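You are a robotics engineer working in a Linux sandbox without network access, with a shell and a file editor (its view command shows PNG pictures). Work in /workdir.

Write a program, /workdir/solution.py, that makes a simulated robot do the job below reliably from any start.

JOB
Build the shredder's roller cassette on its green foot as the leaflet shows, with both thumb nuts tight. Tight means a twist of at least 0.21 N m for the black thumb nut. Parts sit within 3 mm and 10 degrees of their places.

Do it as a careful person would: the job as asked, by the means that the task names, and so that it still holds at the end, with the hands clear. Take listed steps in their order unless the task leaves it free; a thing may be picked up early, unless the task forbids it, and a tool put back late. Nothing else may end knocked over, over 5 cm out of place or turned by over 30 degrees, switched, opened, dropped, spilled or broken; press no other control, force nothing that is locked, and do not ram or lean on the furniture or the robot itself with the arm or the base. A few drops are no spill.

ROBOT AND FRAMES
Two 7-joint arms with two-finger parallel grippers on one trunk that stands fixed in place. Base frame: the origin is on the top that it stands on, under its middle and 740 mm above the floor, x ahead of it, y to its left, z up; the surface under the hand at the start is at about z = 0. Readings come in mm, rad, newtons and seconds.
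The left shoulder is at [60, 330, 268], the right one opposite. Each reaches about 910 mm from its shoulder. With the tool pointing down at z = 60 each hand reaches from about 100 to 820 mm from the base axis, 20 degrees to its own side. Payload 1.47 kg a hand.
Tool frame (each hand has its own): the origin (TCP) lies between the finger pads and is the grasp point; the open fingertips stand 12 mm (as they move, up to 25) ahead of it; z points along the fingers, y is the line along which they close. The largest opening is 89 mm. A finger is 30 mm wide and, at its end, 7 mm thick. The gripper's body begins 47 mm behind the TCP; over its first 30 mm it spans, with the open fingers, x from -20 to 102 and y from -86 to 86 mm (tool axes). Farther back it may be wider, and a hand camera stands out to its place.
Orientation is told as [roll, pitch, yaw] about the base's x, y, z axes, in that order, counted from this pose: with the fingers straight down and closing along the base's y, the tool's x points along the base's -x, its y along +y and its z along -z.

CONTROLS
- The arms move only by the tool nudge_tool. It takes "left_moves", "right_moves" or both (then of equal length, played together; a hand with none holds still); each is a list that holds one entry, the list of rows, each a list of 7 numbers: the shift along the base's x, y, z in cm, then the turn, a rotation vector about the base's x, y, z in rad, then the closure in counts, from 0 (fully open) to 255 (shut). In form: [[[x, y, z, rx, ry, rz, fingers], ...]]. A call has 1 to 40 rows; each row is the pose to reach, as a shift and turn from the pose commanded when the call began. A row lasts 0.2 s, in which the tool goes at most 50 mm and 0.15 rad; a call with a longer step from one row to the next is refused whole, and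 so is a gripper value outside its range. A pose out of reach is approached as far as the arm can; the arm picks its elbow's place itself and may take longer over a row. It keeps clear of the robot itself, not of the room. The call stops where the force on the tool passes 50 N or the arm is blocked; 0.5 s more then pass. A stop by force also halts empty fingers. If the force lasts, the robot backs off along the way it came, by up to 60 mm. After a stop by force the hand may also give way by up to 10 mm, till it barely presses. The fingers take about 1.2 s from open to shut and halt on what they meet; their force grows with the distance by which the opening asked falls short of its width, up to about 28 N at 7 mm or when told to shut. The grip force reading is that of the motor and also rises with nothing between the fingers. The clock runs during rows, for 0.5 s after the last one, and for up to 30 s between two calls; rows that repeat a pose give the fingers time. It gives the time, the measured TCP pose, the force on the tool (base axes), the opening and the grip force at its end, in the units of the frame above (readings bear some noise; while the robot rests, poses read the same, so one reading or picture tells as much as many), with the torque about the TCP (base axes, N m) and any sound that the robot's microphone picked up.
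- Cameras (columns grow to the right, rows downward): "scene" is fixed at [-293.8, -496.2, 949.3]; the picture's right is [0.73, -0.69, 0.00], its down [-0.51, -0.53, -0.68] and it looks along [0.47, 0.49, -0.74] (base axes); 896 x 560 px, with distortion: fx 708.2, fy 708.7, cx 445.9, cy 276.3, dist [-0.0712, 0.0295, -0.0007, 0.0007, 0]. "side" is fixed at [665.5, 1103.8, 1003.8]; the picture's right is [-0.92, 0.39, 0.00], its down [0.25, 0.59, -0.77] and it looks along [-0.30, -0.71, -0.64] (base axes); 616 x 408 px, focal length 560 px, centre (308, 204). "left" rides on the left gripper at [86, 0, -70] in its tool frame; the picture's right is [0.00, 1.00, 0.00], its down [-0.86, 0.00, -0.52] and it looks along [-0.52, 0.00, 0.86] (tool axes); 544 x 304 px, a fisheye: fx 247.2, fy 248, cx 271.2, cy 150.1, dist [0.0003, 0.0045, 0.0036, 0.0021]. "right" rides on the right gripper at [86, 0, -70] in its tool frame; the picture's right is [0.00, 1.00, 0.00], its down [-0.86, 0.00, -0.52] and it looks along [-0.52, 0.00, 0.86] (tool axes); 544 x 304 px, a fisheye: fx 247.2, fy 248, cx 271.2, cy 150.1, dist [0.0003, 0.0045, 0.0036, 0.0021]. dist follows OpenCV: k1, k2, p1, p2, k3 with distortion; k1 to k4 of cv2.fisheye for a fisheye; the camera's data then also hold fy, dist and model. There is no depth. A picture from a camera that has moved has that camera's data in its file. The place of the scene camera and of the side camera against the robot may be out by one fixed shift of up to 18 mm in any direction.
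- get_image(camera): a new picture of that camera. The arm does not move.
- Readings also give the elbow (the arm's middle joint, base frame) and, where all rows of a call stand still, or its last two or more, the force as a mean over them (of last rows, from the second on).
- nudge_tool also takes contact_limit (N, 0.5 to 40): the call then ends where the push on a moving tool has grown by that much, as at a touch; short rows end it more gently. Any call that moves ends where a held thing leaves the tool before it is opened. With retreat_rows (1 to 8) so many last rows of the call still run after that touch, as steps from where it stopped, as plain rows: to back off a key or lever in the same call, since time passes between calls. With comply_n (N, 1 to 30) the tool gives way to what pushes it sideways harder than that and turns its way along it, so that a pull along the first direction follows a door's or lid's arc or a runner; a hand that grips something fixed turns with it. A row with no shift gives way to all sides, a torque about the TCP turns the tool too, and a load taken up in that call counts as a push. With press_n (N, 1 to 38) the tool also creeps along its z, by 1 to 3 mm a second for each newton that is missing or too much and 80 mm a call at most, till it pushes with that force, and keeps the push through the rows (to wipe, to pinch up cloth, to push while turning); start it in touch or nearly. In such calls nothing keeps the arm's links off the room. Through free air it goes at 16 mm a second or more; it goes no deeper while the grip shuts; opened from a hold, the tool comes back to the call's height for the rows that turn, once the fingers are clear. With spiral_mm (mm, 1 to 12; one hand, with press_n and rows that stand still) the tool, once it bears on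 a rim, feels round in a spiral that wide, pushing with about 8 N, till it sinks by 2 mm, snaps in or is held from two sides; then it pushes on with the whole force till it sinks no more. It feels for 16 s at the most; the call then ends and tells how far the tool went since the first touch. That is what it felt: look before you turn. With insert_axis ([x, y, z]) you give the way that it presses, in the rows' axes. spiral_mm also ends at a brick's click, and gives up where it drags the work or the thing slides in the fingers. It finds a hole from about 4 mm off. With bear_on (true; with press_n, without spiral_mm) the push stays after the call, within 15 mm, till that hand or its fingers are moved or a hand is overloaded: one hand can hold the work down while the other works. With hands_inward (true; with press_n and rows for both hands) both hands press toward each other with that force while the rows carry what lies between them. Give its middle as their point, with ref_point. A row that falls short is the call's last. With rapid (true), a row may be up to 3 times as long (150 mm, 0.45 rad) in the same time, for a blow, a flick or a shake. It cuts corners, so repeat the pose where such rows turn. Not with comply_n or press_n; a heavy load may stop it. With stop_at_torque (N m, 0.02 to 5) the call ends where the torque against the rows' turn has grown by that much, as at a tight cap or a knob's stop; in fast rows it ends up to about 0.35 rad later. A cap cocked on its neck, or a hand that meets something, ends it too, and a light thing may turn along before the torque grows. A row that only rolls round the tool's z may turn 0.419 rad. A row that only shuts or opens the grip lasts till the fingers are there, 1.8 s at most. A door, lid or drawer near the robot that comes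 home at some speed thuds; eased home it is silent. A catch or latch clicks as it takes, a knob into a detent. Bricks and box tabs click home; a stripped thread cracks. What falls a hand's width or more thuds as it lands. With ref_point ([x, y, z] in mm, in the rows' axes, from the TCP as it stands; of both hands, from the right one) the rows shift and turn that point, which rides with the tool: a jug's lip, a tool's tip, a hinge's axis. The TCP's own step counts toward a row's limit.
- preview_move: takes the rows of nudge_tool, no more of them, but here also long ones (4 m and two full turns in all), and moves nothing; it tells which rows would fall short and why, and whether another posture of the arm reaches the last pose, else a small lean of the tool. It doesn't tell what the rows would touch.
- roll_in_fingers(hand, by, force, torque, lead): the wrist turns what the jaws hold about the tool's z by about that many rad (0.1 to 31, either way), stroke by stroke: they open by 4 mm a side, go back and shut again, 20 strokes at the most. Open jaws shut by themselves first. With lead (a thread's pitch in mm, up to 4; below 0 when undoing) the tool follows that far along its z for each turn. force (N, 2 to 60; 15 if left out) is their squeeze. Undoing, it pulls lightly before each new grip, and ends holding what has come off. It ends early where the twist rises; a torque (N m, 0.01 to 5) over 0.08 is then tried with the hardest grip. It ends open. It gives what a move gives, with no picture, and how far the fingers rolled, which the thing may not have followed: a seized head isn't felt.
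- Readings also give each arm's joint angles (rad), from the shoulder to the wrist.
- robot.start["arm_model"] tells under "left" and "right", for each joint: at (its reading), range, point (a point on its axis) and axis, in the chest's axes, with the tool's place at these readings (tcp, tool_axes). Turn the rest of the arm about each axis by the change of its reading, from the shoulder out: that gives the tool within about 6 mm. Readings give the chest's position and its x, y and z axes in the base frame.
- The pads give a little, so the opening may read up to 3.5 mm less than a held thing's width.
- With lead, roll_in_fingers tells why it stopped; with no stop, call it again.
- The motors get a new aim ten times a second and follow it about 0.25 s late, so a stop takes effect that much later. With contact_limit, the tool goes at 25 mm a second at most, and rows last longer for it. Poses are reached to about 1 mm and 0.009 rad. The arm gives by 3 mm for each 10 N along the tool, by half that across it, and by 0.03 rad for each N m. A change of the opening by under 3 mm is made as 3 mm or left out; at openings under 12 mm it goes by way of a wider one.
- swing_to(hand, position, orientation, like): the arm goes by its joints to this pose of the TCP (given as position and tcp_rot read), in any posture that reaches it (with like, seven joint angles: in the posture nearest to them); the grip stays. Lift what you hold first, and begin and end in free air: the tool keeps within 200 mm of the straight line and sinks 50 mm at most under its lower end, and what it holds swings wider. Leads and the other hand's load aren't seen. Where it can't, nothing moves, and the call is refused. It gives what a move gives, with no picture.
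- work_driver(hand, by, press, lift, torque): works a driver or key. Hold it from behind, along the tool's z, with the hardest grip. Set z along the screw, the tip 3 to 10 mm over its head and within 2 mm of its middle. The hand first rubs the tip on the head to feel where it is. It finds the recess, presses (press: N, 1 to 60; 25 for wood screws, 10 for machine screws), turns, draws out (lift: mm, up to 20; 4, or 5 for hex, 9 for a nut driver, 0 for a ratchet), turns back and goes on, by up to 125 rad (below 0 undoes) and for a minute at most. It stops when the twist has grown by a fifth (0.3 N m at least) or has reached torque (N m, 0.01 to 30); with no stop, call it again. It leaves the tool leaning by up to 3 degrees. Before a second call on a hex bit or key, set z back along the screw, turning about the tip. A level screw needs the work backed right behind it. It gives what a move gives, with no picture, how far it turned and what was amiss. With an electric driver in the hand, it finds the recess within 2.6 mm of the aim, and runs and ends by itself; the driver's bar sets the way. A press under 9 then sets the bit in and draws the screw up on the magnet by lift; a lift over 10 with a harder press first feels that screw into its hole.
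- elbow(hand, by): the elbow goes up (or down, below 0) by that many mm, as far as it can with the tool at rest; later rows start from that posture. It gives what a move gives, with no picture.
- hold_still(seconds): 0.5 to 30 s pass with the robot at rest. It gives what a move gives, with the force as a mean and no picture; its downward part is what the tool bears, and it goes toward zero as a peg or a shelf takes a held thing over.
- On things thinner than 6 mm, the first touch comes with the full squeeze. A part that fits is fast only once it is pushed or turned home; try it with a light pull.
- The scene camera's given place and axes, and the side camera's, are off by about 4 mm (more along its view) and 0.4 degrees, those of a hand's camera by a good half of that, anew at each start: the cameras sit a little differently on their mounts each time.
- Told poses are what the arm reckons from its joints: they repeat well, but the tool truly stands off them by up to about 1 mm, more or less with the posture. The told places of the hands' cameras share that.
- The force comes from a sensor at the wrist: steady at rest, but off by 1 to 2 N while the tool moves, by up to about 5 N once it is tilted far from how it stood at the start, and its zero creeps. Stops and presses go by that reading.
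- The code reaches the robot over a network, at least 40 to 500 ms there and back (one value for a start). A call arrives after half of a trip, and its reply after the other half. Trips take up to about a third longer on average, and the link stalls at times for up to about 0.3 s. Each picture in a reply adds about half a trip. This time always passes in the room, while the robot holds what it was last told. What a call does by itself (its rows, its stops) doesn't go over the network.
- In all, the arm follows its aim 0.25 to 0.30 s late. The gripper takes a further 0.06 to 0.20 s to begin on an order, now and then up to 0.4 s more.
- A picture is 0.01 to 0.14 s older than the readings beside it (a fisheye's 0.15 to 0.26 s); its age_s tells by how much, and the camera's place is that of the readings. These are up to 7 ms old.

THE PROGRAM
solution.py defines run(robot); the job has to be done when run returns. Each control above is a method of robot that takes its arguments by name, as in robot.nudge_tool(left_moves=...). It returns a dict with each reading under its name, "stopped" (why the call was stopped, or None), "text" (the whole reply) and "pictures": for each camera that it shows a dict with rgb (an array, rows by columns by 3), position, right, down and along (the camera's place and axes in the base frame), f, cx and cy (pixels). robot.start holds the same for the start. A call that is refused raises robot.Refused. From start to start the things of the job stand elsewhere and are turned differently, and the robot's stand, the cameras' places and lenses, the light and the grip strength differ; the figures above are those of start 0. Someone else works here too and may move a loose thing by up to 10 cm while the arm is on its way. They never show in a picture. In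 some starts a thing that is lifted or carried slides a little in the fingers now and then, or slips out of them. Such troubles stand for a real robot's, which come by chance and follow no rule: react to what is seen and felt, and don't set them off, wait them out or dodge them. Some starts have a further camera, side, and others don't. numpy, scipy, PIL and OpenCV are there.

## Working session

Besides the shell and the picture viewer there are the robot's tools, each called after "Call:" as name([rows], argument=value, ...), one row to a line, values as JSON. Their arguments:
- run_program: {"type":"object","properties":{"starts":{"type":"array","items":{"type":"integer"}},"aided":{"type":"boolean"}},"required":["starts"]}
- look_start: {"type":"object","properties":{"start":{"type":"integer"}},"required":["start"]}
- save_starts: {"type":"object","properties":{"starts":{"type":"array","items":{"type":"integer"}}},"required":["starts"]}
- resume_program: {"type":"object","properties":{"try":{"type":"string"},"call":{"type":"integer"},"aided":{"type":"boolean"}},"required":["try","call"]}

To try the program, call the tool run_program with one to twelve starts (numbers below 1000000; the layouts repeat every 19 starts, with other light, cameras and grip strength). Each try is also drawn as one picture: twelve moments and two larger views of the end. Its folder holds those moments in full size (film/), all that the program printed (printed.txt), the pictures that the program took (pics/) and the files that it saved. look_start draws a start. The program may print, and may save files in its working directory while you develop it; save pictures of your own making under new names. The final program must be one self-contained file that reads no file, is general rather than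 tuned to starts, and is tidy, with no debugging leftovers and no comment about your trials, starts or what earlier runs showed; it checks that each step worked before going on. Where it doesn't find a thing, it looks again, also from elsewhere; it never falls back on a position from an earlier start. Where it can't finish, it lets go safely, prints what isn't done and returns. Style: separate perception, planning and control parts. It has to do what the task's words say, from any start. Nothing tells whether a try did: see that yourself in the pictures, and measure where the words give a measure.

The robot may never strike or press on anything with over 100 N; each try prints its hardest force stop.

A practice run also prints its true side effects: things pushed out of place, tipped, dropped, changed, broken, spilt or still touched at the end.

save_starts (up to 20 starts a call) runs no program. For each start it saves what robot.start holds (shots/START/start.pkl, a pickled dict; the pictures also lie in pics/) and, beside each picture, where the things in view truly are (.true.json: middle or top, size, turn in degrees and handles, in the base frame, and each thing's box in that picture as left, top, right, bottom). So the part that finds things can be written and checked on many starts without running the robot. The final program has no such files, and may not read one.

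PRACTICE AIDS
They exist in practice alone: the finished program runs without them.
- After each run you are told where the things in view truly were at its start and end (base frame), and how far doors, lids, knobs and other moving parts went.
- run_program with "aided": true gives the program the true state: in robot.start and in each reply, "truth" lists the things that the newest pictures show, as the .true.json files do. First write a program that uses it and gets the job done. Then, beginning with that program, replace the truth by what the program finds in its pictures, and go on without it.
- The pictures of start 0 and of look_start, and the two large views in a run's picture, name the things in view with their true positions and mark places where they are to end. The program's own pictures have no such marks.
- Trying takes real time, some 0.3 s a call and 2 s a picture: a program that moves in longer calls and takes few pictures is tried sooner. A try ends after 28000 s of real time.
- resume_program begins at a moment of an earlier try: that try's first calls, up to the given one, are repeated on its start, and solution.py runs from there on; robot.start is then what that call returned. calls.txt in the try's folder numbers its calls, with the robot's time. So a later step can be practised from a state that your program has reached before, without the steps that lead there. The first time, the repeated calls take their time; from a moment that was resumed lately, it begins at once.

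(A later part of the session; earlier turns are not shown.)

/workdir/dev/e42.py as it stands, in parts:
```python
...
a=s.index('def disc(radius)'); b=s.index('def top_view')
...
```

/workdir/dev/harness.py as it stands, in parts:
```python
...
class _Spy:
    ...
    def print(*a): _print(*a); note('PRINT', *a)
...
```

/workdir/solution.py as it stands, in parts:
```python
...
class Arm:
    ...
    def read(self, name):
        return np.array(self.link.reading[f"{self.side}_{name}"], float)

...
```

```bash
cd /workdir; sed -n 830,1360p solution.py
```

```text
        for part in self.parts(kind):
            if apart(part.place, spot) < 20:
                part.certain, part.sightings, part.distance = False, 0, np.inf

    def parts(self, kind, certain=True):
        return [part for part in self.loose if part.kind is kind and part.certain == certain]


# ================================================================== PLANNING

@cache
def hand_points(opening):
    """Points on those faces of the gripper that can meet something below or beside it."""
    points = []
    for corners, half in finger_outline(opening):
        for y, z, _ in border(np.array(corners), 0, lambda side: np.arange(0, 1, 9 / np.linalg.norm(side)))[:, :3]:
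            points += [(x, side * y, z) for x in (-half, 0, half) for side in (1, -1)]
    for back, front, half, behind in HAND_BLOCKS:
        face = ground_grid((0, -1), (1.01, 1.01), 0.25)[:, ::2].reshape(-1, 3)
        points += [(back + x * (front - back), y * half, -z) for x, y, _ in face for z in (behind, behind + 50)]
    return np.array(points)


class Load:
    """A part in a hand, and where it sits against that hand."""

    def __init__(self, kind, pose, place):
        self.kind, self.tilt = kind, pose.tilt
        self.ahead, self.aside = heading(pose.yaw + np.array([0, np.pi / 2])) @ (place[:2] - pose[:2])
        self.rise, self.turn = place[2] - pose.z, place[3] - pose.yaw
        self.shape = to_tool(np.vstack(blocks_of(kind, place)), pose)

    def carry_at(self, tilt):
        """From now on the part is to be carried with the hand at another tilt."""
        points = from_tool(self.shape, Pose(0, 0, 0, 0, tilt))
        self.tilt, self.ahead, self.rise = tilt, points[:, 0].mean(), points[:, 2].min()

    def place(self, poses):
        """The part's place with the hand at one pose, or at many."""
        x, y, z, yaw, _ = np.transpose(poses)
        shift = self.ahead * heading(yaw) + self.aside * heading(yaw + np.pi / 2)
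        return np.transpose([x + shift[..., 0], y + shift[..., 1], z + self.rise, yaw + self.turn, 0 * z, 0 * z])


class Room:
    """The free space as it is known now. Whatever has not been seen through counts as solid."""

    AHEAD = heading(deg(np.arange(-60, 61, 4)))
    AMPLE = 60

    def __init__(self, bench, without=None):
        self.origin = bench.grid[0, 0, :2]
        free = [cv2.morphologyEx(level, cv2.MORPH_CLOSE, disc(3)) for level in bench.clear]
        self.free = (np.dstack([cv2.distanceTransform(level, cv2.DIST_L2, 5) for level in free]) - 2) * bench.CELL
        self.tops = np.array([*bench.LEVELS[1:], TALL])
        _, labels, stats, _ = cv2.connectedComponentsWithStats(bench.clear[0])
        top = bench.grid[labels == 1 + stats[1:, cv2.CC_STAT_AREA].argmax()][::5, :2]
        self.walls = (top @ self.AHEAD.T).max(0)
        self.bodies = STAND + bench.foot_bodies() + [
            body_of(part.kind, part.place) for part in [*bench.loose, *bench.built.values()] if part is not without]

    def gaps(self, points):
        """How far each point is from anything that stands on or behind the bench."""
        ground, z = points[..., :2], points[..., 2]
        cells = np.clip(np.rint((ground - self.origin) / Bench.CELL), 0, np.subtract(self.free.shape[:2], 1))
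        unknown = np.maximum(self.free[cells[..., 0].astype(int), cells[..., 1].astype(int)], z[..., None] - self.tops)
        gaps = np.minimum(unknown.min(-1), (self.walls - ground @ self.AHEAD.T).min(-1)).clip(max=self.AMPLE)
        low, high = ground.reshape(-1, 2).min(0), ground.reshape(-1, 2).max(0)
        for body in self.bodies:
            if apart(body, np.clip(body[:2], low, high)) < sum(body[3:6]) + self.AMPLE:
                gaps = np.minimum(gaps, np.maximum(box_distance(ground, body) - body.rounding, z - body.top))
        return gaps

    def clearance(self, poses, shape):
        """The least gap that a shape in the tool frame leaves at these poses."""
        return self.gaps(np.array([from_tool(shape, pose) for pose in poses])).min()

    def elbow_gap(self, spot):
        """The gap that an elbow over this spot leaves to a wall that faces the robot."""
        return (self.walls - self.AHEAD @ spot)[self.AHEAD[:, 0] > 0.65].min() - ELBOW_SIZE

    def bareness(self, kind, places):
        """How wide the bare bench is around what lies under a part at each of these places."""
        flat = places * (1, 1, 0, 1, 0, 0)
        return self.gaps(np.concatenate([outline_of(kind, flat)[:, ::3], flat[:, None, :3]], 1)).min(1)

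    def fall_risk(self, load, way):
        """How badly it could end if the load slipped out: worse over other things, and from high up."""
        places = load.place(way)
        height = places[:, 2]
        return np.sum(np.exp(-self.bareness(load.kind, places).clip(0) / (6 + height / 8)) + height / 1000 + 0.03)


def keeps_apart(way, other):
    """Whether a hand on this way stays well away from the other arm; one that starts near it may get away."""
    gaps = [np.linalg.norm(from_tool(HAND_BALLS, pose)[:, None] - other.balls, axis=2).min() for pose in way]
    return min(gaps) > min(ARMS_APART, gaps[0] - 20) and gaps[-1] > min(ARMS_APART, gaps[0] - 3)


# ------------------------------------------------------------------ ways

def eased(length):
    """Shares of a way of this many full steps, with a soft start and a soft end."""
    count = int(np.ceil(length)) + 2
    speeds = np.minimum(np.minimum(np.arange(1, count + 1), np.arange(count, 0, -1)), 3)
    return (np.cumsum(speeds) / speeds.sum())[:, None]


def line(start, goal, turn_step=TURN_STEP):
    change = np.subtract(goal, start)
    length = max(np.linalg.norm(change[:3]) / STEP, np.linalg.norm(change[3:]) / turn_step)
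    return start + change * eased(length) if length > 0.02 else np.array([goal])


def arc(base, start, goal, bulge=0):
    """The way from one pose to another around the arm's own base, swinging that far outward."""
    first, last = (np.array([*polar(base, pose), *pose[2:]]) for pose in (start, goal))
    change = last - first
    length = np.linalg.norm([change[0] * (max(first[1], last[1]) + max(bulge, 0)),
                             abs(change[1]) + 3 * abs(bulge), change[2]])
    shares = eased(max(length / STEP, np.linalg.norm(change[3:]) / TURN_STEP))
    steps = first + change * shares
    return np.c_[base + (steps[:, 1:2] + bulge * np.sin(np.pi * shares)) * heading(steps[:, 0]), steps[:, 2:]]


def backed(pose, distance):
    return Pose(*from_tool(np.array([0, 0, -distance]), pose), *pose[3:])


def raised(pose, z):
    """The pose with the TCP at least that high. Close to the robot, a tilted hand also draws back."""
    rise = max(0, z - pose.z)
    close = min(apart(base, pose) for base in BASES.values()) < 260
    return backed(pose, close * min(rise, 65 / max(abs(np.sin(pose.tilt)), 0.01)))._replace(z=pose.z + rise)


def lifted(arm):
    """The pose in which the load is off what it lay on, and above the loose parts."""
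    return raised(arm.pose, max(OVER_PARTS - arm.load.rise, arm.pose.z + 15))


def route(room, arm, goal):
    """The way to a pose: back along the fingers, across as low as is free, and down again."""
    start = arm.pose
    ends = [raised(pose, CARRY_Z) for pose in (start, goal)]
    for height in (CARRY_Z, 240, TALL + 45):
        first, last = (pose._replace(z=max(pose.z, height)) for pose in ends)
        across = arc(arm.base, first, last)
        if room.clearance(across, arm.shape) > 12:
            break
    legs = [(start, ends[0]), (ends[0], first), None, (last, ends[1]), (ends[1], goal)]
    return np.vstack([line(*leg) if leg else across for leg in legs if not leg or apart(*leg, 3) > 2])


def bare_spots(room, arm, yaw_at):
    """Poses with the load just above bare bench, at the yaw given for each bearing; and how bare it is there."""
    spots = [arm.wound(Pose(*arm.base + radius * heading(bearing), OVER_PARTS - arm.load.rise, yaw_at(bearing),
                            arm.load.tilt))
             for bearing, radius in product(deg(np.arange(-100, 101, 5)), range(260, 640, 25))]
    return [(spot, bare) for spot, bare in zip(spots, room.bareness(arm.load.kind, arm.load.place(spots)))
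            if bare > 10 and arm.strain(spot) < np.inf]


def hauls(room, arm, endings, down_to=None):
    """Ways for the load through one of the endings; first those that keep it low and over bare bench.

    An ending is a cost, a spot and the way on from that spot. The hand may have to go on down from there.
    """
    start = lifted(arm)
    endings = (ending for ending in sorted(endings, key=lambda ending: ending[0] + apart(ending[1], start) / 150)
               if down_to is None or room.clearance([ending[1]._replace(z=down_to)], arm.shape) > 8)
    endings = list(islice(endings, 30))
    options = []
    for (cost, spot, onward), bulge in product(endings, (0, -45, 45, -90, 90)):
        across = arc(arm.base, start, spot, bulge)
        if max(arm.strain(Pose(*pose)) for pose in across[::3]) < arm.strain(start) + 3:
            options.append((cost + room.fall_risk(arm.load, across), across, onward))
    margin = min(6, room.clearance([start], arm.shape) - 1)
    low = (np.vstack([line(arm.pose, start), across, onward])
           for _, across, onward in sorted(options, key=lambda option: option[0])[:60]
           if room.clearance([*across, *onward[:-3]], arm.shape) > margin)
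    goals = (Pose(*onward[-1]) for _, _, onward in endings)
    high = (route(room, arm, goal) for goal in goals if room.clearance([goal], arm.shape) > 6)
    return chain(islice(low, 8), islice(high, 8))


def ways_to_pins(room, arm, goal):
    """Ways for a load to a pose over the pins: low up to the foot, then up and across."""
    endings = []
    for spot, _ in bare_spots(room, arm, lambda bearing: goal.yaw) + [(lifted(arm), 0)]:
        if apart(spot, goal) < 240:
            above = spot._replace(z=goal.z)
            onward = np.vstack([line(spot, above), line(above, goal)])
            endings.append((room.fall_risk(arm.load, onward), spot, onward))
    return hauls(room, arm, endings)


def ways_to_bench(room, arm, taker):
    """Ways for a load to a spot in the open, where an upright hand of the taker can get it."""
    endings, start = [], lifted(arm)
    for turn in (0, -1.5, 1.5):
        twist = start.yaw - polar(arm.base, start)[0] + turn
        for spot, bare in bare_spots(room, arm, partial(np.add, twist)):
            above, taking = spot._replace(z=max(spot.z, start.z)), taker.lookout(*polar(taker.base, spot), spot.z, 0)
            cost = (room.AMPLE - bare) / 12 + taker.strain(taking) + arm.strain(spot) + abs(turn)
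            endings.append((cost + max(0, 330 - apart(taker.base, spot)) / 40, above, line(above, spot)))
    return hauls(room, arm, endings, -arm.load.rise)


# ------------------------------------------------------------------ grasps and seats

# A grasp: the hand's pose, the opening with which it comes down, and the tilt at which it has to
# put the part on the bench again; None if it holds the part squarely and can seat it.
Grasp = namedtuple("Grasp", "arm pose opening down_at cost")


def tips_above(tilt):
    """How high the middle of the fingertips stands when their lower corner is just clear."""
    return 1.5 + 15 * abs(np.sin(tilt))


def grasp_pose(kind, place, yaw, tilt=0, offset=0):
    """The pose with the part that far along the tool's x and the fingers' lower corner just clear."""
    tips = Pose(*place[:2] + offset * heading(yaw), place[2] + kind.waist + tips_above(tilt), yaw, tilt)
    return backed(tips, fingertip(kind.width))


def flat_choices(arm, part):
    """Costs, poses and tilts for putting down, for gripping a part that lies flat."""
    kind, tilts = part.kind, (-0.22, 0.22, -0.44, 0.44, -0.58, 0.66)
    if kind.length:
        turns, ways = deg([90, 270]), list(product((0, *tilts), range(-80, 81, 10)))
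    else:
        turns = deg(np.arange(0, 360, 20 if kind is GEAR else 15))
        ways = [(0, 0), (0, -8), (0, 8)] + [(tilt, -8 * np.sign(tilt)) for tilt in tilts]
    for turn, (tilt, offset) in product(turns, ways):
        pose = arm.wound(grasp_pose(kind, part.place, part.place[3] + turn, tilt, offset))
        if not tilt and (abs(offset) < 65 if kind.length else not offset):
            yield abs(offset) / 20 + abs(pose.yaw - arm.seat_yaw) / 3, pose, None
        else:
            yield abs(offset) / 20 + 4 * abs(tilt) + 6, pose, tilt


def righting_choices(arm, part):
    """The same for a part that leans, is tipped over or lies on something: tilting the hand rights it."""
    kind, turn = part.kind, turn_of(part.place)
    along = turn[:2, 1 if kind.length else 2]
    floor = blocks_of(kind, part.place)[..., 2].min()
    yaws = [yaw for yaw in polar((0, 0), along)[0] + deg(np.arange(0, 360, 15))
            if abs(along @ heading(yaw + np.pi / 2)) < 0.16]
    slides = range(-75, 76, 25) if kind.length else [0]
    for yaw, tilt, slide, shift, depth in product(yaws, np.arange(-0.6, 0.9, 0.2), slides, range(-8, 9, 4), (6, 2)):
        middle = part.place[:3] + turn @ (0, slide, (kind.waist + kind.height) / 2)
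        z = max(middle[2] - depth, floor + tips_above(tilt))
        tips = Pose(*middle[:2] + shift * heading(yaw), z, yaw, tilt)
        aside, _, ahead = to_tool(middle, tips)
        if abs(aside) < 11 and ahead < 1.5:
            pitch = wrap(np.arctan2(turn[:2, 2] @ heading(yaw), turn[2, 2]), np.pi * (1 + bool(kind.waist)))
            down_at = np.clip(tilt - pitch, *TILT_RANGE)
            off_centre = abs(aside) + 2 * ahead + abs(slide)
            cost = 12 * abs(pitch + down_at - tilt) + abs(tilt) + abs(down_at) + off_centre / 10
            yield cost, arm.wound(backed(tips, fingertip(kind.width))), down_at


def best_grasp(room, arm, part, like=None):
    """The best way for this arm to take a part without touching anything else, or None. It keeps close to like."""
    def change(pose):
        return 3 * abs(pose.yaw - like.yaw) + 10 * abs(pose.tilt - like.tilt) if like else 0

    choices = [(cost + arm.strain(pose) + change(pose), pose, down_at)
               for cost, pose, down_at in (flat_choices if part.flat else righting_choices)(arm, part)]
    found = []
    for cost, pose, down_at in sorted(choices, key=lambda choice: choice[0]):
        if cost + 1 > min([grasp.cost for grasp in found], default=80):
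            break
        for spare in (16, 9, 5):
            opening = round(part.kind.width + spare)
            clearance = room.clearance([pose, backed(pose, 70)][:1 + bool(pose.tilt)], hand_points(opening))
            if clearance > 1.5:
                found.append(Grasp(arm, pose, opening, down_at, cost + 12 / clearance + 16 / spare))
                break
    return min(found, key=lambda grasp: grasp.cost, default=None)


def pose_over(arm, seat, z):
    """The upright pose that holds the load in line with its seat, its underside at this height."""
    load, place, yaw = arm.load, seat_place(arm.foot, seat), arm.seat_yaw
    if load.kind.hexagon or load.kind.length:
        yaw += wrap(place[3] - load.turn - yaw, np.pi if load.kind.length else np.pi / 3)
    return Pose(*np.array([*place[:2], z]) - load.place(Pose(0, 0, 0, yaw, 0))[:3], yaw, 0)


def leaning_poses(arm, tips, outward, lean, opening):
    """The two poses with the fingertips at a point and the hand leaning in a direction."""
    return [arm.wound(backed(Pose(*tips, *way), fingertip(opening)))
            for way in ((outward, lean), (outward + np.pi, -lean))]


def pressing_poses(arm, seat, place):
    """Poses that push the high end of a jammed bar level: astride its post, and leaning away from the pins."""
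    outward = arm.foot[3] + np.copysign(np.pi / 2, heading(arm.foot[3]) @ place[4:])
    top = max(place[2] - 8, seat.z - 2) + seat.kind.height
    tips = [*arm.foot[:2] + (POST_Y - 10) * heading(outward), top + 8.5]
    return leaning_poses(arm, tips, outward, 0.6, ASTRIDE)


def grazing_poses(arm, part, side):
    """Poses from which the shut fingertips, going toward the foot's middle, graze a part's rim on this side."""
    outward, along = arm.foot[3] + np.pi * (side < 0), (part.place[:2] - arm.foot[:2]) / SHAFT_Y
    tips = part.place[:2] + (part.kind.width / 2 + 7) * heading(outward) + 30 * along
    return leaning_poses(arm, [*tips, part.place[2] + part.kind.height - 8], outward, 0.25, 0)


# ================================================================== CONTROL

class Mishap(Exception):
    """A step did not work out; the job looks anew and tries again."""


class Link:
    """The robot, together with its newest readings."""

    def __init__(self, robot):
        self.robot = robot
        self.reading = robot.start

    def call(self, control, **arguments):
        """Moves the robot and tells why it stopped early, if it did."""
        try:
            self.reading = getattr(self.robot, control)(**arguments)
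        except self.robot.Refused as refusal:
            raise Mishap(f"the robot refused a move ({refusal})") from refusal
        return self.reading["stopped"]


class Arm:
    """One arm with its gripper and its hand camera."""

    def __init__(self, link, side):
        self.link, self.side = link, side
        self.sign = 1 if side == "left" else -1
        self.base = np.array(BASES[side])
        self.opening = FULL_OPENING
        self.mount = np.zeros(6)
        self.wood = None
        self.foot = None
        self.gauged = False
        self.load = None
        self.parked = False
        self.failed_grasps = []

    def read(self, name):
        return np.array(self.link.reading[f"{self.side}_{name}"], float)

    @property
    def pose(self):
        """The measured pose, with the yaw counted on through full turns as the wrist has them."""
        position, (_, tilt, yaw) = self.read("position"), self.read("tcp_rot")
        wrist = self.middle_yaw(position) + self.sign * self.read("joint angles")[[4, 6]].sum()
        return Pose(*position, wrist + wrap(yaw - wrist), tilt)

    @property
    def shape(self):
        """Points on the hand and its load, in the tool frame."""
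        points = hand_points(round(max(self.opening, self.read("opening").item())))
        return np.vstack([points, self.load.shape]) if self.load else points

    @property
    def balls(self):
        """The middles of balls that cover the whole arm."""
        hand, elbow = from_tool(HAND_BALLS, self.pose), self.read("elbow")
        return np.vstack([hand, np.linspace([*self.base, SHOULDER_Z], elbow, 6), np.linspace(elbow, hand[-1], 7)])

    @property
    def seat_yaw(self):
        """The yaw at which the fingers close across the row of pins."""
        return self.easier_yaw(self.foot[3] + np.pi / 2)

    @property
    def underside(self):
        return self.pose.z + self.load.rise

    def middle_yaw(self, point):
        """The yaw over this point with the wrist in the middle of its range."""
        return polar(self.base, point)[0] + self.sign * np.pi

    def easier_yaw(self, yaw):
        """Of this yaw and its opposite, the one that twists the wrist less over the foot."""
        middle = self.middle_yaw(self.foot)
        return middle + wrap(yaw - middle, np.pi)

    def wound(self, pose):
        """The same pose with its yaw counted within the wrist's range."""
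        middle = self.middle_yaw(pose)
        return pose._replace(yaw=middle + wrap(pose.yaw - middle))

    def lookout(self, bearing, radius, z, tilt):
        """A pose around the arm's base with the camera on the outer side."""
        return Pose(*self.base + radius * heading(bearing), z, bearing + self.sign * np.pi, tilt)

    def elbow_at(self, pose):
        """The spot over which the raised elbow stands with the hand at this pose."""
        wrist = backed(pose, WRIST_LENGTH)
        bearing, radius = polar(self.base, wrist)
        slope, span = polar((WRIST_OFFSET, SHOULDER_Z), (radius, wrist.z))
        slope += np.arccos(np.clip((UPPER_ARM ** 2 + span ** 2 - FOREARM ** 2) / (2 * UPPER_ARM * span), -1, 1))
        return self.base + UPPER_ARM * np.cos(slope) * heading(bearing)

    def strain(self, pose):
        """How awkward a pose is for this arm; infinite where it is out of reach. A straight wrist may flip."""
        wrist = backed(pose, WRIST_LENGTH)
        twist, radius = abs(pose.yaw - self.middle_yaw(pose)), apart(self.base, wrist)
        if twist > deg(155) or not 215 < radius < 690:
            return np.inf
        crowding = max(0, 330 - apart(self.base * (1, -1), pose)) / 10
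        stretch = max(0, 240 - radius) / 20 + max(0, radius - 560) / 30
        forearm_slant = radius / 1200 + wrist.z / 340 - 0.63
        straightening = 12 * max(0, 0.2 + pose.tilt * np.cos(twist) - forearm_slant)
        failures = sum(2 + np.cos(pose.yaw - old.yaw) for old in self.failed_grasps
                       if apart(pose, old) < 20 and abs(pose.tilt - old.tilt) < 0.1)
        return (twist / 2) ** 4 / 2 + crowding + stretch + straightening + 2 * failures

    def reaches(self, seat):
        return self.strain(Pose(*seat_place(self.foot, seat)[:2], CARRY_Z, self.seat_yaw, 0)) < np.inf

    @contextmanager
    def attempt(self, pose):
        """Keeps a pose in mind as a failure unless the work at it runs through."""
        self.failed_grasps.append(pose)
        yield
        self.failed_grasps.pop()

    def picture(self, data):
        picture = Picture(data).remounted(self.mount)
        picture.hide_hand(self.pose, self.read("opening"))
        if self.wood is None:
            self.wood = picture.wood_tone()
        picture.sort_colours(self.wood)
        return picture

    def look(self):
        return self.picture(self.link.robot.get_image(camera=self.side)["pictures"][self.side])

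    def rows(self, poses, origin=None):
        """The rows that lead through these poses, from the measured pose or from a given one."""
        poses = np.array(poses)
        position, turn = self.read("position"), Rotation.from_euler("xyz", self.read("tcp_rot"))
        if origin is not None:
            position, turn = origin[:3], Rotation.from_euler("yz", origin[[4, 3]])
        turns = (Rotation.from_euler("yz", poses[:, [4, 3]]) * turn.inv()).as_rotvec()
        for before, after in zip(turns, turns[1:]):
            if before @ after < 0 and np.linalg.norm(before) > 2:
                after *= 1 - 2 * np.pi / np.linalg.norm(after)
        return self.with_fingers(np.c_[(poses[:, :3] - position) / 10, turns])

    def with_fingers(self, moves):
        closure = np.clip((FULL_OPENING - self.opening) / 0.349, 0, 255)
        return {f"{self.side}_moves": [[[*map(float, move), float(closure)] for move in moves]]}

    def can_follow(self, poses):
        sparse = np.array(poses)[::-(len(poses) // 20 + 1)][::-1]
        return "would fall short" not in self.link.robot.preview_move(**self.rows(sparse))["text"]

    def follow(self, poses, **guards):
        """Goes through the poses and tells why it stopped early, if it did."""
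        self.parked = False
        for first in range(0, len(poses), 40):
            rows = self.rows(poses[first:first + 40], poses[first - 1] if first else None)
            stopped = self.link.call("nudge_tool", **rows, **guards)
            if stopped:
                return stopped
        return None

    def travel(self, poses):
        """Goes through free air, and makes sure of having arrived."""
        stopped = self.follow(np.vstack([poses, poses[-1:]]))
        if not stopped and 6 < apart(self.pose, poses[-1], 3) < 30:
            stopped = self.follow(line(self.pose, poses[-1]))
        if stopped or apart(self.pose, poses[-1], 3) > 6 or abs(wrap(self.pose.yaw - poses[-1][3])) > 0.1:
            raise Mishap(f"the {self.side} hand did not get where it was sent ({stopped})")

    def unflip(self):
        """Swings a wrist that has flipped over back into its usual posture, high above the foot."""
        if abs(self.read("joint angles")[4]) > 2 and self.foot is not None:
            self.follow(line(self.pose, raised(self.pose, TALL)))
            bearing = polar(self.base, self.foot)[0]
            goal = self.lookout(bearing, 330, 400, 0.1)
            if self.pose.z > POST_TOP + 100:
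                self.link.call("swing_to", hand=self.side, position=[*map(float, goal[:3])],
                               orientation=[0, goal.tilt, float(wrap(goal.yaw))],
                               like=[-self.sign * float(bearing), *USUAL_JOINTS])

    def settle(self, goal):
        """Closes in on a pose near by until the readings agree with it."""
        for _ in range(4):
            if apart(self.pose, goal) < 0.6 and abs(self.pose.z - goal.z) < 1 and abs(self.pose.yaw - goal.yaw) < 0.012:
                return
            self.travel(line(self.pose, goal) if apart(self.pose, goal, 3) > 8 or abs(self.pose.yaw - goal.yaw) > 0.1
                        else np.array([goal]))

    def feel_to(self, goal, limit=TOUCH, slow_at=()):
        """Goes straight to a pose, slowest near the given heights; tells whether something stopped it."""
        start, length, gone = self.pose, apart(self.pose, goal, 3), [0]
        while gone[-1] < length:
            z = start.z + (goal.z - start.z) * gone[-1] / length
            gone.append(min(length, gone[-1] + (1.5 if any(-5 < z - level < 6 for level in slow_at) else 4)))
        poses = start + np.outer(gone[1:] + [length], np.subtract(goal, start) / max(length, 1e-6))
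        stopped = self.follow(poses, contact_limit=limit)
        if stopped and self.load and not self.holds(self.load.kind):
            raise Mishap(f"the {self.load.kind.name} left the fingers")
        return stopped is not None

    def fingers(self, opening):
        self.opening = opening
        self.link.call("nudge_tool", **self.with_fingers([np.zeros(6)]))

    def holds(self, kind):
        return abs(self.read("opening") - kind.width + 1) < 4

    def let_go(self, spare):
        self.load = None
        self.fingers(min(FULL_OPENING, self.read("opening") + spare))

    def feel_for_hole(self):
        """Lets the load, which bears on its pin, feel round in a spiral until it sinks."""
        self.link.call("nudge_tool", **self.with_fingers([np.zeros(6)] * 2), press_n=5, spiral_mm=4)

    def twist(self, angle, step, **guards):
        """Turns the hand clockwise about the upright; tells whether the torque stopped it."""
        angles = np.linspace(0, angle, int(np.ceil(abs(angle) / step)) + 1)[1:]
        rows = self.with_fingers([(0, 0, 0, 0, 0, -turn) for turn in angles])
```

```bash
cd /workdir; sed -n 1360,1891p solution.py
```

```text
        rows = self.with_fingers([(0, 0, 0, 0, 0, -turn) for turn in angles])
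        stopped = self.link.call("nudge_tool", **rows, **guards)
        if stopped and "torque" not in stopped:
            raise Mishap(stopped)
        return stopped is not None


# ================================================================== THE JOB

class Job:
    """Looks over the bench, then brings one part after the other to its seat."""

    def __init__(self, robot):
        self.link = Link(robot)
        self.arms = [Arm(self.link, side) for side in BASES]
        self.active = self.arms[0]
        self.bench = Bench()
        scene = Picture(robot.start["pictures"]["scene"])
        scene.sort_colours(scene.wood_tone())
        self.bench.note_wood(scene, doubt=30)
        for arm in self.arms:
            self.bench.note_wood(arm.picture(robot.start["pictures"][arm.side]))

    # ---------------------------------------------------------------- getting about

    def other(self, arm):
        return self.arms[arm is self.arms[0]]

    def fitters(self, seat):
        """The arms that can work on this seat, the active one first."""
        gauged = [arm for arm in (self.active, self.other(self.active)) if arm.gauged]
        return [arm for arm in gauged if arm.reaches(seat)] or gauged

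    def can_go(self, arm, way):
        return keeps_apart(way, self.other(arm)) and arm.can_follow(way)

    def go(self, arm, goal):
        way = route(Room(self.bench), arm, goal)
        if not keeps_apart(way, self.other(arm)):
            raise Mishap(f"the other arm is in the way of the {arm.side} hand")
        arm.travel(way)

    def descend(self, arm, goal):
        """Goes above a pose and feels its way down to it."""
        self.go(arm, raised(goal, CARRY_Z))
        if arm.feel_to(goal):
            raise Mishap(f"the {arm.side} hand met something on its way down")

    def raise_elbow(self, arm):
        """Brings an elbow that has drifted sideways back up, unless that takes it nearer to a wall."""
        now, up = arm.read("elbow")[:2], arm.elbow_at(arm.pose)
        if apart(now, up) > 80 and arm.pose.z > CARRY_Z - 10:
            room = Room(self.bench)
            if room.elbow_gap(up) > min(30, room.elbow_gap(now)):
                self.link.call("elbow", hand=arm.side, by=300)

    def try_going(self, arm, goal, margin=30):
        """Goes to a pose high above the bench unless that is out of reach or near a wall; tells which."""
        room = Room(self.bench)
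        way = route(room, arm, goal)
        high = way[way[:, 2] > goal.z - 15]
        gap = min(room.clearance(high[len(high) // 3:], arm.shape), room.elbow_gap(arm.elbow_at(goal)))
        if gap < margin or not self.can_go(arm, way):
            return False
        arm.travel(way)
        self.raise_elbow(arm)
        return True

    def carry(self, arm, ways):
        """Follows the first of these ways that the arm can."""
        for way in ways:
            if self.can_go(arm, way):
                return arm.travel(way)
        raise Mishap(f"there is no way for the {arm.load.kind.name}")

    def park(self, arm):
        """Moves a hand as far to its own side as the room allows."""
        for bearing, radius in product(deg(np.arange(55, -45, -12)), (380, 290)):
            arm.parked = arm.parked or self.try_going(arm, arm.lookout(arm.sign * bearing, radius, 400, 0.1))

    def hand_over_to(self, arm):
        """Makes this arm the one at work, with the other one out of its way."""
        self.active.unflip()
        self.raise_elbow(self.active)
        if not self.other(arm).parked:
            self.active = self.other(arm)
            self.park(self.active)
        self.active = arm

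    # ---------------------------------------------------------------- looking

    def look(self, arm):
        picture = arm.look()
        self.bench.note_wood(picture)
        self.bench.note_parts(picture)
        return picture

    def survey(self, arm, radius):
        """Pictures of the bench from around this arm's base, outward first and then inward."""
        for bearing, tilt in [*product((-20, 15, 50), [0.65]), *product((50, 15, -20, -55), [0.1]), (-55, 0.65)]:
            self.hand_over_to(arm)
            if self.try_going(arm, arm.lookout(arm.sign * deg(bearing), radius, 345, tilt)):
                yield self.look(arm)

    def nearest_arm(self, spot):
        """The arm that gets to a spot most easily, with the other one out of its way."""
        arm = min(self.arms, key=lambda arm: abs(apart(arm.base, spot) - 380) - 100 * (arm is self.active))
        self.hand_over_to(arm)
        return arm

    def look_around(self, spot):
        """Pictures that look down on a spot from both sides of it."""
        arm = self.nearest_arm(spot)
        bearing, radius = polar(arm.base, spot)
        for side in (-1, 1):
            for aside, z, nearer in product((0.15, 0.5, 0.85), (260, 345), (0, 70, 140)):
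                goal = arm.lookout(bearing + side * aside, np.clip(radius, 290, 560) - nearer, z, 0.1)
                if self.try_going(arm, goal):
                    yield self.look(arm)
                    break

    def circle(self, arm, spot):
        """Close pictures of a spot with the wrist at several yaws."""
        bearing, radius = polar(arm.base, spot)
        bearing = np.clip(bearing, -1.4, 1.4)
        above = arm.base + np.clip(radius, 220, 660) * heading(bearing)
        return [arm.look() for twist in deg([60, 130, 200, 270])
                if self.try_going(arm, Pose(*above, CARRY_Z + 10, bearing + arm.sign * twist, 0), margin=10)]

    def examine(self, kind, spots):
        """Looks closely at one spot after the other until one shows a stray part; tells whether one did."""
        for spot in spots[:4]:
            pictures = self.circle(self.nearest_arm(spot), spot)
            if len(pictures) > 1 and self.bench.note_stray(pictures, kind, spot):
                return True
        return False

    def track_down(self, kind, spot):
        """Finds a part that was missed, lost or let go near a spot, however it lies now."""
        spots = self.bench.suspects(list(self.look_around(spot)), kind)
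        spots += [self.bench.foot] if apart(spot, self.bench.foot) < 220 else []
        self.examine(kind, sorted(spots, key=lambda near: apart(near, spot) + 150 * (near is self.bench.foot)))

    def gauge(self, arm):
        """Measures the foot, and this hand's camera against it, if the arm gets there; gives the pictures."""
        self.hand_over_to(arm)
        pictures = self.circle(arm, self.bench.foot) if apart(arm.base, self.bench.foot) < REACH else []
        if len(pictures) < 3:
            return []
        foot, mount, agreement = calibrate(pictures, self.bench.foot)
        if agreement < 0.6:
            return []
        arm.foot, arm.mount, arm.gauged = foot, mount, True
        self.bench.note_foot(foot)
        pictures = [picture.remounted(mount) for picture in pictures]
        for picture in pictures:
            self.bench.note_wood(picture)
            self.bench.note_parts(picture)
        return pictures

    def measure_foot(self, guess):
        """Gives each arm the foot's place as that arm sees it. The label tells which way the foot faces."""
        self.bench.note_foot(guess)
        pictures = [picture for arm in reversed(self.arms) for picture in self.gauge(arm)]
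        if not pictures:
            raise Mishap("the foot could not be measured")
        front, back = (label_showing(pictures, self.bench.foot + turn * YAW) for turn in (0, np.pi))
        for arm in self.arms:
            arm.foot = (arm.foot if arm.gauged else self.bench.foot) + np.pi * YAW * (back > front + 0.25)
        self.bench.foot = self.active.foot

    def get_to_know(self):
        """Surveys the bench with both arms, anew from other places until the foot is found and measured."""
        for radius in (400, 320, 480):
            try:
                sightings = [find_foot(picture) for arm in self.arms for picture in self.survey(arm, radius)]
                feet = [foot for foot in sightings if foot is not None]
                if not feet:
                    raise Mishap("the foot is not in sight")
                return self.measure_foot(min(feet, key=lambda foot: sum(apart(foot, other) for other in feet)))
            except Mishap as mishap:
                print(f"Looking again, as {mishap}.")
        raise Mishap("the foot was not found")

    def confirm(self, kind):
        """Examines parts that were seen in passing, or else takes them as seen; tells whether there are any."""
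        glimpsed = [part for part in self.bench.parts(kind, certain=False) if part.sightings > 1]
        if not self.examine(kind, [part.place for part in glimpsed]):
            for part in glimpsed:
                part.certain = True
        return bool(glimpsed)

    def search_for(self, kind):
        """Looks over the bench again, each time from other places, until one more such part shows."""
        if self.confirm(kind):
            return
        for radius, arm in product((380, 290, 490), (self.active, self.other(self.active))):
            pictures = list(self.survey(arm, radius))
            if self.confirm(kind) or self.examine(kind, self.bench.suspects(pictures, kind)):
                return
        self.examine(kind, [self.bench.foot])

    # ---------------------------------------------------------------- taking a part

    def best_choice(self, kind, fitters):
        """A part of this kind and a grasp for it that its arm can really get to, or None. Strays come first."""
        rooms = [(part, Room(self.bench, without=part)) for part in self.bench.parts(kind)]
        for _ in range(12):
            failed = [pose for arm in self.arms for pose in arm.failed_grasps]
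            options = [(grasp.cost + 1.5 * (arm is not self.active) + 8 * (arm not in fitters)
                        + (40 if part.flat else 20 * sum(apart(pose, part.place) < 40 for pose in failed)), part, grasp)
                       for (part, room), arm in product(rooms, self.arms) if (grasp := best_grasp(room, arm, part))]
            if not options:
                break
            _, part, grasp = min(options, key=lambda option: option[0])
            self.hand_over_to(grasp.arm)
            if self.can_go(grasp.arm, [*route(Room(self.bench), grasp.arm, backed(grasp.pose, HOVER)), grasp.pose]):
                return part, grasp
            grasp.arm.failed_grasps.append(grasp.pose)
        return None

    def choose(self, kind, fitters):
        """The best choice; failing that, after a search; and last, feeling a little way into unseen space."""
        choice = self.best_choice(kind, fitters)
        if choice is None:
            self.search_for(kind)
            choice = self.best_choice(kind, fitters)
        for margin in (25, 40, 55, 70):
            if choice is None:
                for part in self.bench.parts(kind):
                    self.bench.note_low(kind, part.place, margin)
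                choice = self.best_choice(kind, fitters)
        if choice is None:
            raise Mishap(f"no {kind.name} is in sight and in reach")
        return choice

    def close_in(self, part, grasp):
        """Goes above a part and measures it there; gives the part and the grasp as they are now."""
        arm, kind = grasp.arm, part.kind
        arm.opening = grasp.opening
        for _ in range(3):
            self.descend(arm, backed(grasp.pose, HOVER))
            if not part.flat:
                return part, grasp
            picture = self.look(arm)
            seen = [near for near in self.bench.parts(kind) if near.flat and apart(near.place, part.place) < 14]
            place = fit_on_bench(picture, kind, seen[0].place)[0] if seen else None
            if place is None:
                raise Mishap(f"the {kind.name} is no longer where it was")
            part, aimed = seen[0], grasp.pose
            part.place = place
            grasp = best_grasp(Room(self.bench, without=part), arm, part, like=aimed)
            if grasp is None:
                raise Mishap(f"there is no room around the {kind.name}")
            if apart(grasp.pose, aimed) < 12 and abs(grasp.pose.yaw - aimed.yaw) < 0.4:
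                return part, grasp
        raise Mishap(f"the {kind.name} could not be measured")

    def grip(self, grasp, kind, place):
        """Comes down on a part and grips it."""
        arm = grasp.arm
        arm.opening = grasp.opening
        arm.travel(line(arm.pose, backed(grasp.pose, 35)))
        arm.settle(backed(grasp.pose, 35))
        arm.feel_to(grasp.pose)
        if arm.pose.z > grasp.pose.z + 2.5:
            raise Mishap(f"the fingers did not get down to the {kind.name}")
        arm.fingers(kind.width - 10)
        if not arm.holds(kind):
            raise Mishap(f"the fingers missed the {kind.name}")
        arm.load = Load(kind, arm.pose, place)
        arm.load.aside = 0

    def set_down(self, arm, taker):
        """Puts the load on a free stretch of the bench, and gives the part as it should lie there."""
        self.carry(arm, ways_to_bench(Room(self.bench), arm, taker))
        arm.feel_to(arm.pose._replace(z=-arm.load.rise - 3), 4)
        part = Part(arm.load.kind, arm.load.place(arm.pose) * (1, 1, 0, 1, 0, 0), 300, 2)
        self.bench.loose.append(part)
        arm.let_go(12)
        clear = backed(arm.pose, 35)
        arm.travel(np.vstack([line(arm.pose, clear), line(clear, raised(clear, CARRY_Z))]))
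        return part

    def take(self, kind, fitters):
        """Gets a part squarely into a fitter's hand, by way of a free spot if it lies awkwardly or out of reach."""
        for _ in range(6):
            part, grasp = self.choose(kind, fitters)
            arm = grasp.arm
            try:
                part, grasp = self.close_in(part, grasp)
                self.grip(grasp, kind, part.place)
            except Mishap:
                arm.failed_grasps.append(grasp.pose)
                self.bench.doubt(kind, part.place)
                raise
            self.bench.loose.remove(part)
            taker = arm if arm in fitters else fitters[0]
            if grasp.down_at is None and taker is arm:
                return arm
            if part.flat:
                self.set_down(arm, taker).certain = True
            else:
                arm.load.carry_at(grasp.down_at)
                self.track_down(kind, self.set_down(arm, taker).place)
        raise Mishap(f"the {kind.name} could not be taken squarely")

    # ---------------------------------------------------------------- seating a part

    def measure_load(self, arm):
        """Measures where the load sits in the fingers; gives the height of its underside."""
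        kind, pose = arm.load.kind, arm.pose
        place = fit_in_hand(arm.look(), kind, arm.load.place(pose), pose.yaw) if arm.holds(kind) else None
        if place is None:
            raise Mishap(f"the {kind.name} is no longer in the hand as it was")
        arm.load = Load(kind, pose, place)
        return place[2]

    def thread_on(self, arm, seat):
        """Carries the load to its pins and threads it on."""
        top = POST_TOP if seat.kind.length or seat.kind is NUT else SHAFT_TOP
        self.carry(arm, ways_to_pins(Room(self.bench), arm, pose_over(arm, seat, POST_TOP + 12)))
        for _ in range(3):
            self.measure_load(arm)
            arm.settle(pose_over(arm, seat, POST_TOP + 5))
            if not arm.feel_to(pose_over(arm, seat, top - 9), TOUCH / 2, slow_at=[top - arm.load.rise]):
                return
            if arm.underside > top - 5:
                arm.feel_for_hole()
            if arm.underside < top - 16 or arm.underside < top - 4 and self.measure_load(arm) < top - 4:
                return
            arm.travel(line(arm.pose, pose_over(arm, seat, POST_TOP + 12)))
        raise Mishap(f"the {seat.kind.name} does not go onto its pins")

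    def lead_down(self, arm, seat):
        """Takes the load down its pins as far as the hand can go. The cover would jam if let go early."""
        goal = arm.pose._replace(z=max(seat.z + 1 - arm.load.rise, LOWEST_OVER_PINS))
        if arm.pose.z > goal.z and arm.feel_to(goal, slow_at=[HEXAGON_TOP - arm.load.rise]) and seat.kind is COVER:
            arm.feel_for_hole()

    def inspect(self, seat):
        """The place of a part in this seat or above it, or None. Unless it plainly sits there, more views decide."""
        arm = self.fitters(seat)[0]
        self.hand_over_to(arm)
        home = seat_place(arm.foot, seat)
        yaw = arm.easier_yaw(arm.foot[3]) if seat.kind.length else arm.seat_yaw
        self.go(arm, Pose(*home[:2], CARRY_Z + 10, yaw, 0))
        pictures = [self.look(arm)]
        place, agreement = fit_on_pins(pictures, arm.foot, seat)
        if agreement < PLAIN or place[2] > seat.z + SEATED:
            place, agreement = fit_on_pins(pictures + self.circle(arm, home), arm.foot, seat)
        return place if agreement > 0.5 else None

    def grip_on_pins(self, arm, seat, place):
        pose = grasp_pose(seat.kind, place, arm.seat_yaw)
        self.grip(Grasp(arm, pose, round(seat.kind.width + 12), None, 0), seat.kind, place)

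    def touch(self, poses_for, opening, limit, part=None):
        """Brings the fingertips of either hand down on the work at one of several poses; gives that arm."""
        room = Room(self.bench, without=part)
        options = [(arm.strain(pose) + 1.5 * (arm is not self.active), arm, pose) for arm in self.arms
                   for pose in poses_for(arm) if room.clearance([pose], hand_points(opening)) > 0]
        for _, arm, pose in sorted(options, key=lambda option: option[0]):
            self.hand_over_to(arm)
            above = pose._replace(z=pose.z + 28)
            if self.can_go(arm, [*route(room, arm, above), pose]):
                arm.opening = opening
                with arm.attempt(pose):
                    self.go(arm, above)
                    arm.settle(above)
                    arm.feel_to(pose, limit)
                return arm
        raise Mishap("the part that hangs on the pins cannot be reached")

    def graze(self, part, side):
        """Turns a round part on its shaft, as far as its play goes, by a light push on its rim; gives the arm."""
        arm = self.touch(partial(grazing_poses, part=part, side=side), 0, TOUCH, part)
        inward = np.r_[arm.foot[:2] - part.place[:2], 0, 0, 0] / SHAFT_Y
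        arm.feel_to(Pose(*arm.pose + 19 * inward), TOUCH, slow_at=[arm.pose.z])
        arm.travel(line(arm.pose, arm.pose - 2 * inward))
        return arm

    def help_down(self, seat, place, turn):
        """Helps a part that hangs above its seat.

        A bar has jammed askew and is pressed level. A round part is gripped and turned or felt into
        place; too far down for that, it is grazed. A gear on its mate's teeth drops as the mate turns.
        """
        arm = self.active
        if seat.kind.length:
            arm = self.touch(partial(pressing_poses, seat=seat, place=place), ASTRIDE, 2 * TOUCH)
        elif grasp_pose(seat.kind, place, 0).z < LOWEST_OVER_PINS:
            mate = self.bench.built.get(leaflet()[0]) if seat.kind is GEAR else None
            on_mate = mate is not None and abs(place[2] - seat.z - GEAR.height) < SEATED
            arm = self.graze(mate if on_mate else Part(seat.kind, place), turn)
        else:
            self.grip_on_pins(arm, seat, place)
            return arm.twist(turn, 0.05) if seat.kind.hexagon else arm.feel_for_hole()
        arm.travel(line(arm.pose, raised(arm.pose, CARRY_Z)))
        arm.opening = FULL_OPENING

    def work_down(self, seat):
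        """Lets the load down, and helps it on for as long as it is seen to hang above its seat."""
        for turn in deg([7, -14, 21, -28, 35, -42, 50, -25]):
            arm = self.active
            if arm.load:
                self.lead_down(arm, seat)
                arm.let_go(8)
            place = self.inspect(seat)
            if place is None:
                raise Mishap(f"the {seat.kind.name} is not on its pins")
            if place[2] < seat.z + SEATED:
                return
            self.help_down(seat, place, turn)
        raise Mishap(f"the {seat.kind.name} does not go down to its seat")

    def wind_back(self, arm, seat, angle):
        """Lets go of the nut, turns the wrist to this angle before the middle of its range and grips again."""
        stud = seat_place(arm.foot, seat)
        arm.let_go(10)
        goal = Pose(*stud[:2], max(arm.pose.z, seat.z + 4 + fingertip(NUT.width)), arm.middle_yaw(stud) + angle, 0)
        arm.travel(line(arm.pose, arm.pose._replace(yaw=goal.yaw), turn_step=0.38))
        arm.settle(goal)
        unloaded = arm.read("torque")[2]
        arm.fingers(0)
        if not arm.holds(NUT):
            raise Mishap("the thumb nut left its stud")
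        return unloaded

    def screw_down(self, arm, seat):
        """Runs the held nut down its stud, stroke by stroke, until it meets the end plate."""
        arm.fingers(0)
        for _ in range(16):
            home = arm.twist(arm.pose.yaw - arm.middle_yaw(arm.pose) + STROKE / 2, 0.2, press_n=3, stop_at_torque=0.1)
            if home:
                return
            self.wind_back(arm, seat, STROKE / 2)
        raise Mishap("the thumb nut does not run down")

    def tighten(self, arm, seat):
        """Turns the nut on slowly until the wrist feels the twist. It aims high, and lower if the pads slip."""
        for aim in TIGHT + np.array([0.09, 0.06, 0.04, 0.04, 0.03, 0.03, 0.02, 0.02, 0.01, 0.01]):
            unloaded = self.wind_back(arm, seat, 1)
            reached = arm.twist(1.9, 0.05, stop_at_torque=max(0.05, float(aim + unloaded - arm.read("torque")[2])))
            if reached:
                break
        arm.let_go(10)
        place = self.inspect(seat)
        if not reached or place is None or place[2] > seat.z + SEATED:
            raise Mishap("the thumb nut is not tight on the end plate")
        print(f"A thumb nut is tightened to {aim:.2f} N m.")

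    # ---------------------------------------------------------------- the whole

    def come_clear(self, arm):
        """Lifts the hand clear. What it holds stays on the pins if it is on them, or else goes on the bench."""
        if arm.load and arm.holds(arm.load.kind):
            if not self.bench.is_taken(np.array(arm.pose)):
                self.set_down(arm, arm)
            elif arm.underside > SHAFT_TOP - 2:
                arm.travel(line(arm.pose, raised(arm.pose, POST_TOP + 14 - arm.load.rise)))
                self.set_down(arm, arm)
        arm.let_go(10)
        arm.travel(line(arm.pose, raised(arm.pose, CARRY_Z)))

    def take_stock(self, arm, seat, threaded):
        """After a mishap: looks at where it happened, and gives the place of a part on the seat's pins, if any."""
        spot = arm.pose
        self.come_clear(arm)
        place = self.inspect(seat) if threaded or apart(spot, arm.foot) < 150 else None
        if place is None:
            self.track_down(seat.kind, spot)
        return place

    def fill(self, seat, threaded=False):
        """Brings a part to this seat, again and again if need be, until it is seen to sit there."""
        for attempt in range(10):
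            try:
                place = self.take_stock(self.active, seat, threaded) if attempt or threaded else None
                if place is None:
                    self.thread_on(self.take(seat.kind, self.fitters(seat)), seat)
                elif seat.kind is NUT:
                    self.grip_on_pins(self.active, seat, place)
                threaded = True
                if seat.kind is NUT:
                    self.screw_down(self.active, seat)
                    self.tighten(self.active, seat)
                else:
                    self.work_down(seat)
                self.bench.built[seat] = Part(seat.kind, seat_place(self.active.foot, seat))
                return
            except Mishap as mishap:
                print(f"Trying again, as {mishap}.")
        raise Mishap(f"the {seat.kind.name} could not be seated")

    def review(self):
        """Looks at the bushes again, which nothing holds down, and puts back any that has left its seat."""
        places = {seat: self.inspect(seat) for seat in self.bench.built if seat.kind is BUSH}
        empty = [seat for seat, place in places.items() if place is None or place[2] > seat.z + SEATED]
        for seat in empty:
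            print("A bush has left its seat.")
            del self.bench.built[seat]
        for seat in empty:
            self.fill(seat, threaded=True)

    def build(self):
        self.get_to_know()
        for part in self.bench.loose:
            part.certain = part.sightings > 1
        for seat in leaflet():
            self.fill(seat)
            if seat.kind is NUT:
                self.review()

    def stand_down(self):
        """Leaves both hands empty and clear of the work."""
        for step in (self.come_clear, self.park):
            try:
                step(self.active)
            except Mishap as mishap:
                print(f"The {self.active.side} hand may not be clear, as {mishap}.")


def run(robot):
    job = Job(robot)
    try:
        job.build()
        print("The cassette is built and both thumb nuts are tight.")
    except Exception as trouble:  # whatever went wrong, the hands still have to let go
        missing = [seat.kind.name for seat in leaflet() if seat not in job.bench.built]
        print(f"Not done, as {trouble}. Still to be fitted: {', '.join(missing)}.")
    job.stand_down()
```

```bash
cd /workdir; python3 - <<'E'
import re
p='src/0_head.py'; s=open(p).read()
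if not s.endswith('\n\n\n'): open(p,'w').write(s.rstrip('\n')+'\n\n\n')
E
python3 dev/build.py final
python3 - <<'E'
import ast,re,collections
s=open('/workdir/solution.py').read()
t=ast.parse(s)
print('long',[ (i+1,len(l)) for i,l in enumerate(s.splitlines()) if len(l)>120])
print('trail',[i+1 for i,l in enumerate(s.splitlines()) if l!=l.rstrip()])
words=collections.Counter(re.findall(r'[A-Za-z_]\w*',s))
defs=set()
for n in ast.walk(t):
    if isinstance(n,(ast.FunctionDef,ast.ClassDef)): defs.add(n.name)
    if isinstance(n,ast.Name) and isinstance(n.ctx,ast.Store): defs.add(n.id)
    if isinstance(n,ast.alias): defs.add(n.asname or n.name)
    if isinstance(n,ast.Attribute) and isinstance(n.ctx,ast.Store): defs.add(n.attr)
print('once',[d for d in defs if words[d]<2])
# unused args / locals per function
for f in ast.walk(t):
    if isinstance(f,ast.FunctionDef):
        loads={n.id for n in ast.walk(f) if isinstance(n,ast.Name) and isinstance(n.ctx,ast.Load)}
        stores={n.id for n in ast.walk(f) if isinstance(n,ast.Name) and isinstance(n.ctx,ast.Store)}|{a.arg for a in f.args.args}
        un=[x for x in stores-loads if x not in('_','self')]
        if un: print(f.name,un)
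print(re.findall(r'.*(?:note\(|traceback|truth|open\(|pickle|#D|start \d|layout|trial run).*',s))
print(re.findall(r'\n{4,}',s))
E
cat runs/057_start83/printed.txt; ls runs/057_start83
```

```text
1893 lines
long []
trail []
once []
[]
[]
Trying again, as the fingers missed the gear.
Trying again, as the left hand did not get where it was sent (stopped in row 11 (left hand): the held thing left the tool; the commanded pose is now the measured one).
Trying again, as the left hand did not get where it was sent (stopped in row 11 (left hand): the held thing left the tool; the commanded pose is now the measured one).
A thumb nut is tightened to 0.30 N m.
A thumb nut is tightened to 0.25 N m.
The cassette is built and both thumb nuts are tight.
sim 1413 s, real 1198 s, cpu 73 s, 701 calls, 120 pics
calls.txt
film
film.png
log.txt
pics
printed.txt
shots.pkl
solution.py
```

```bash
cd /workdir; rm -rf src_v8; cp -r src src_v8; cp solution.py tmp/final_v8.py; md5sum solution.py; df -h /workdir | tail -1
```

```text
7ad1d21b7845e46b571864895db1fdba  solution.py
/dev/vda        252G   15G   67G  19% /
```

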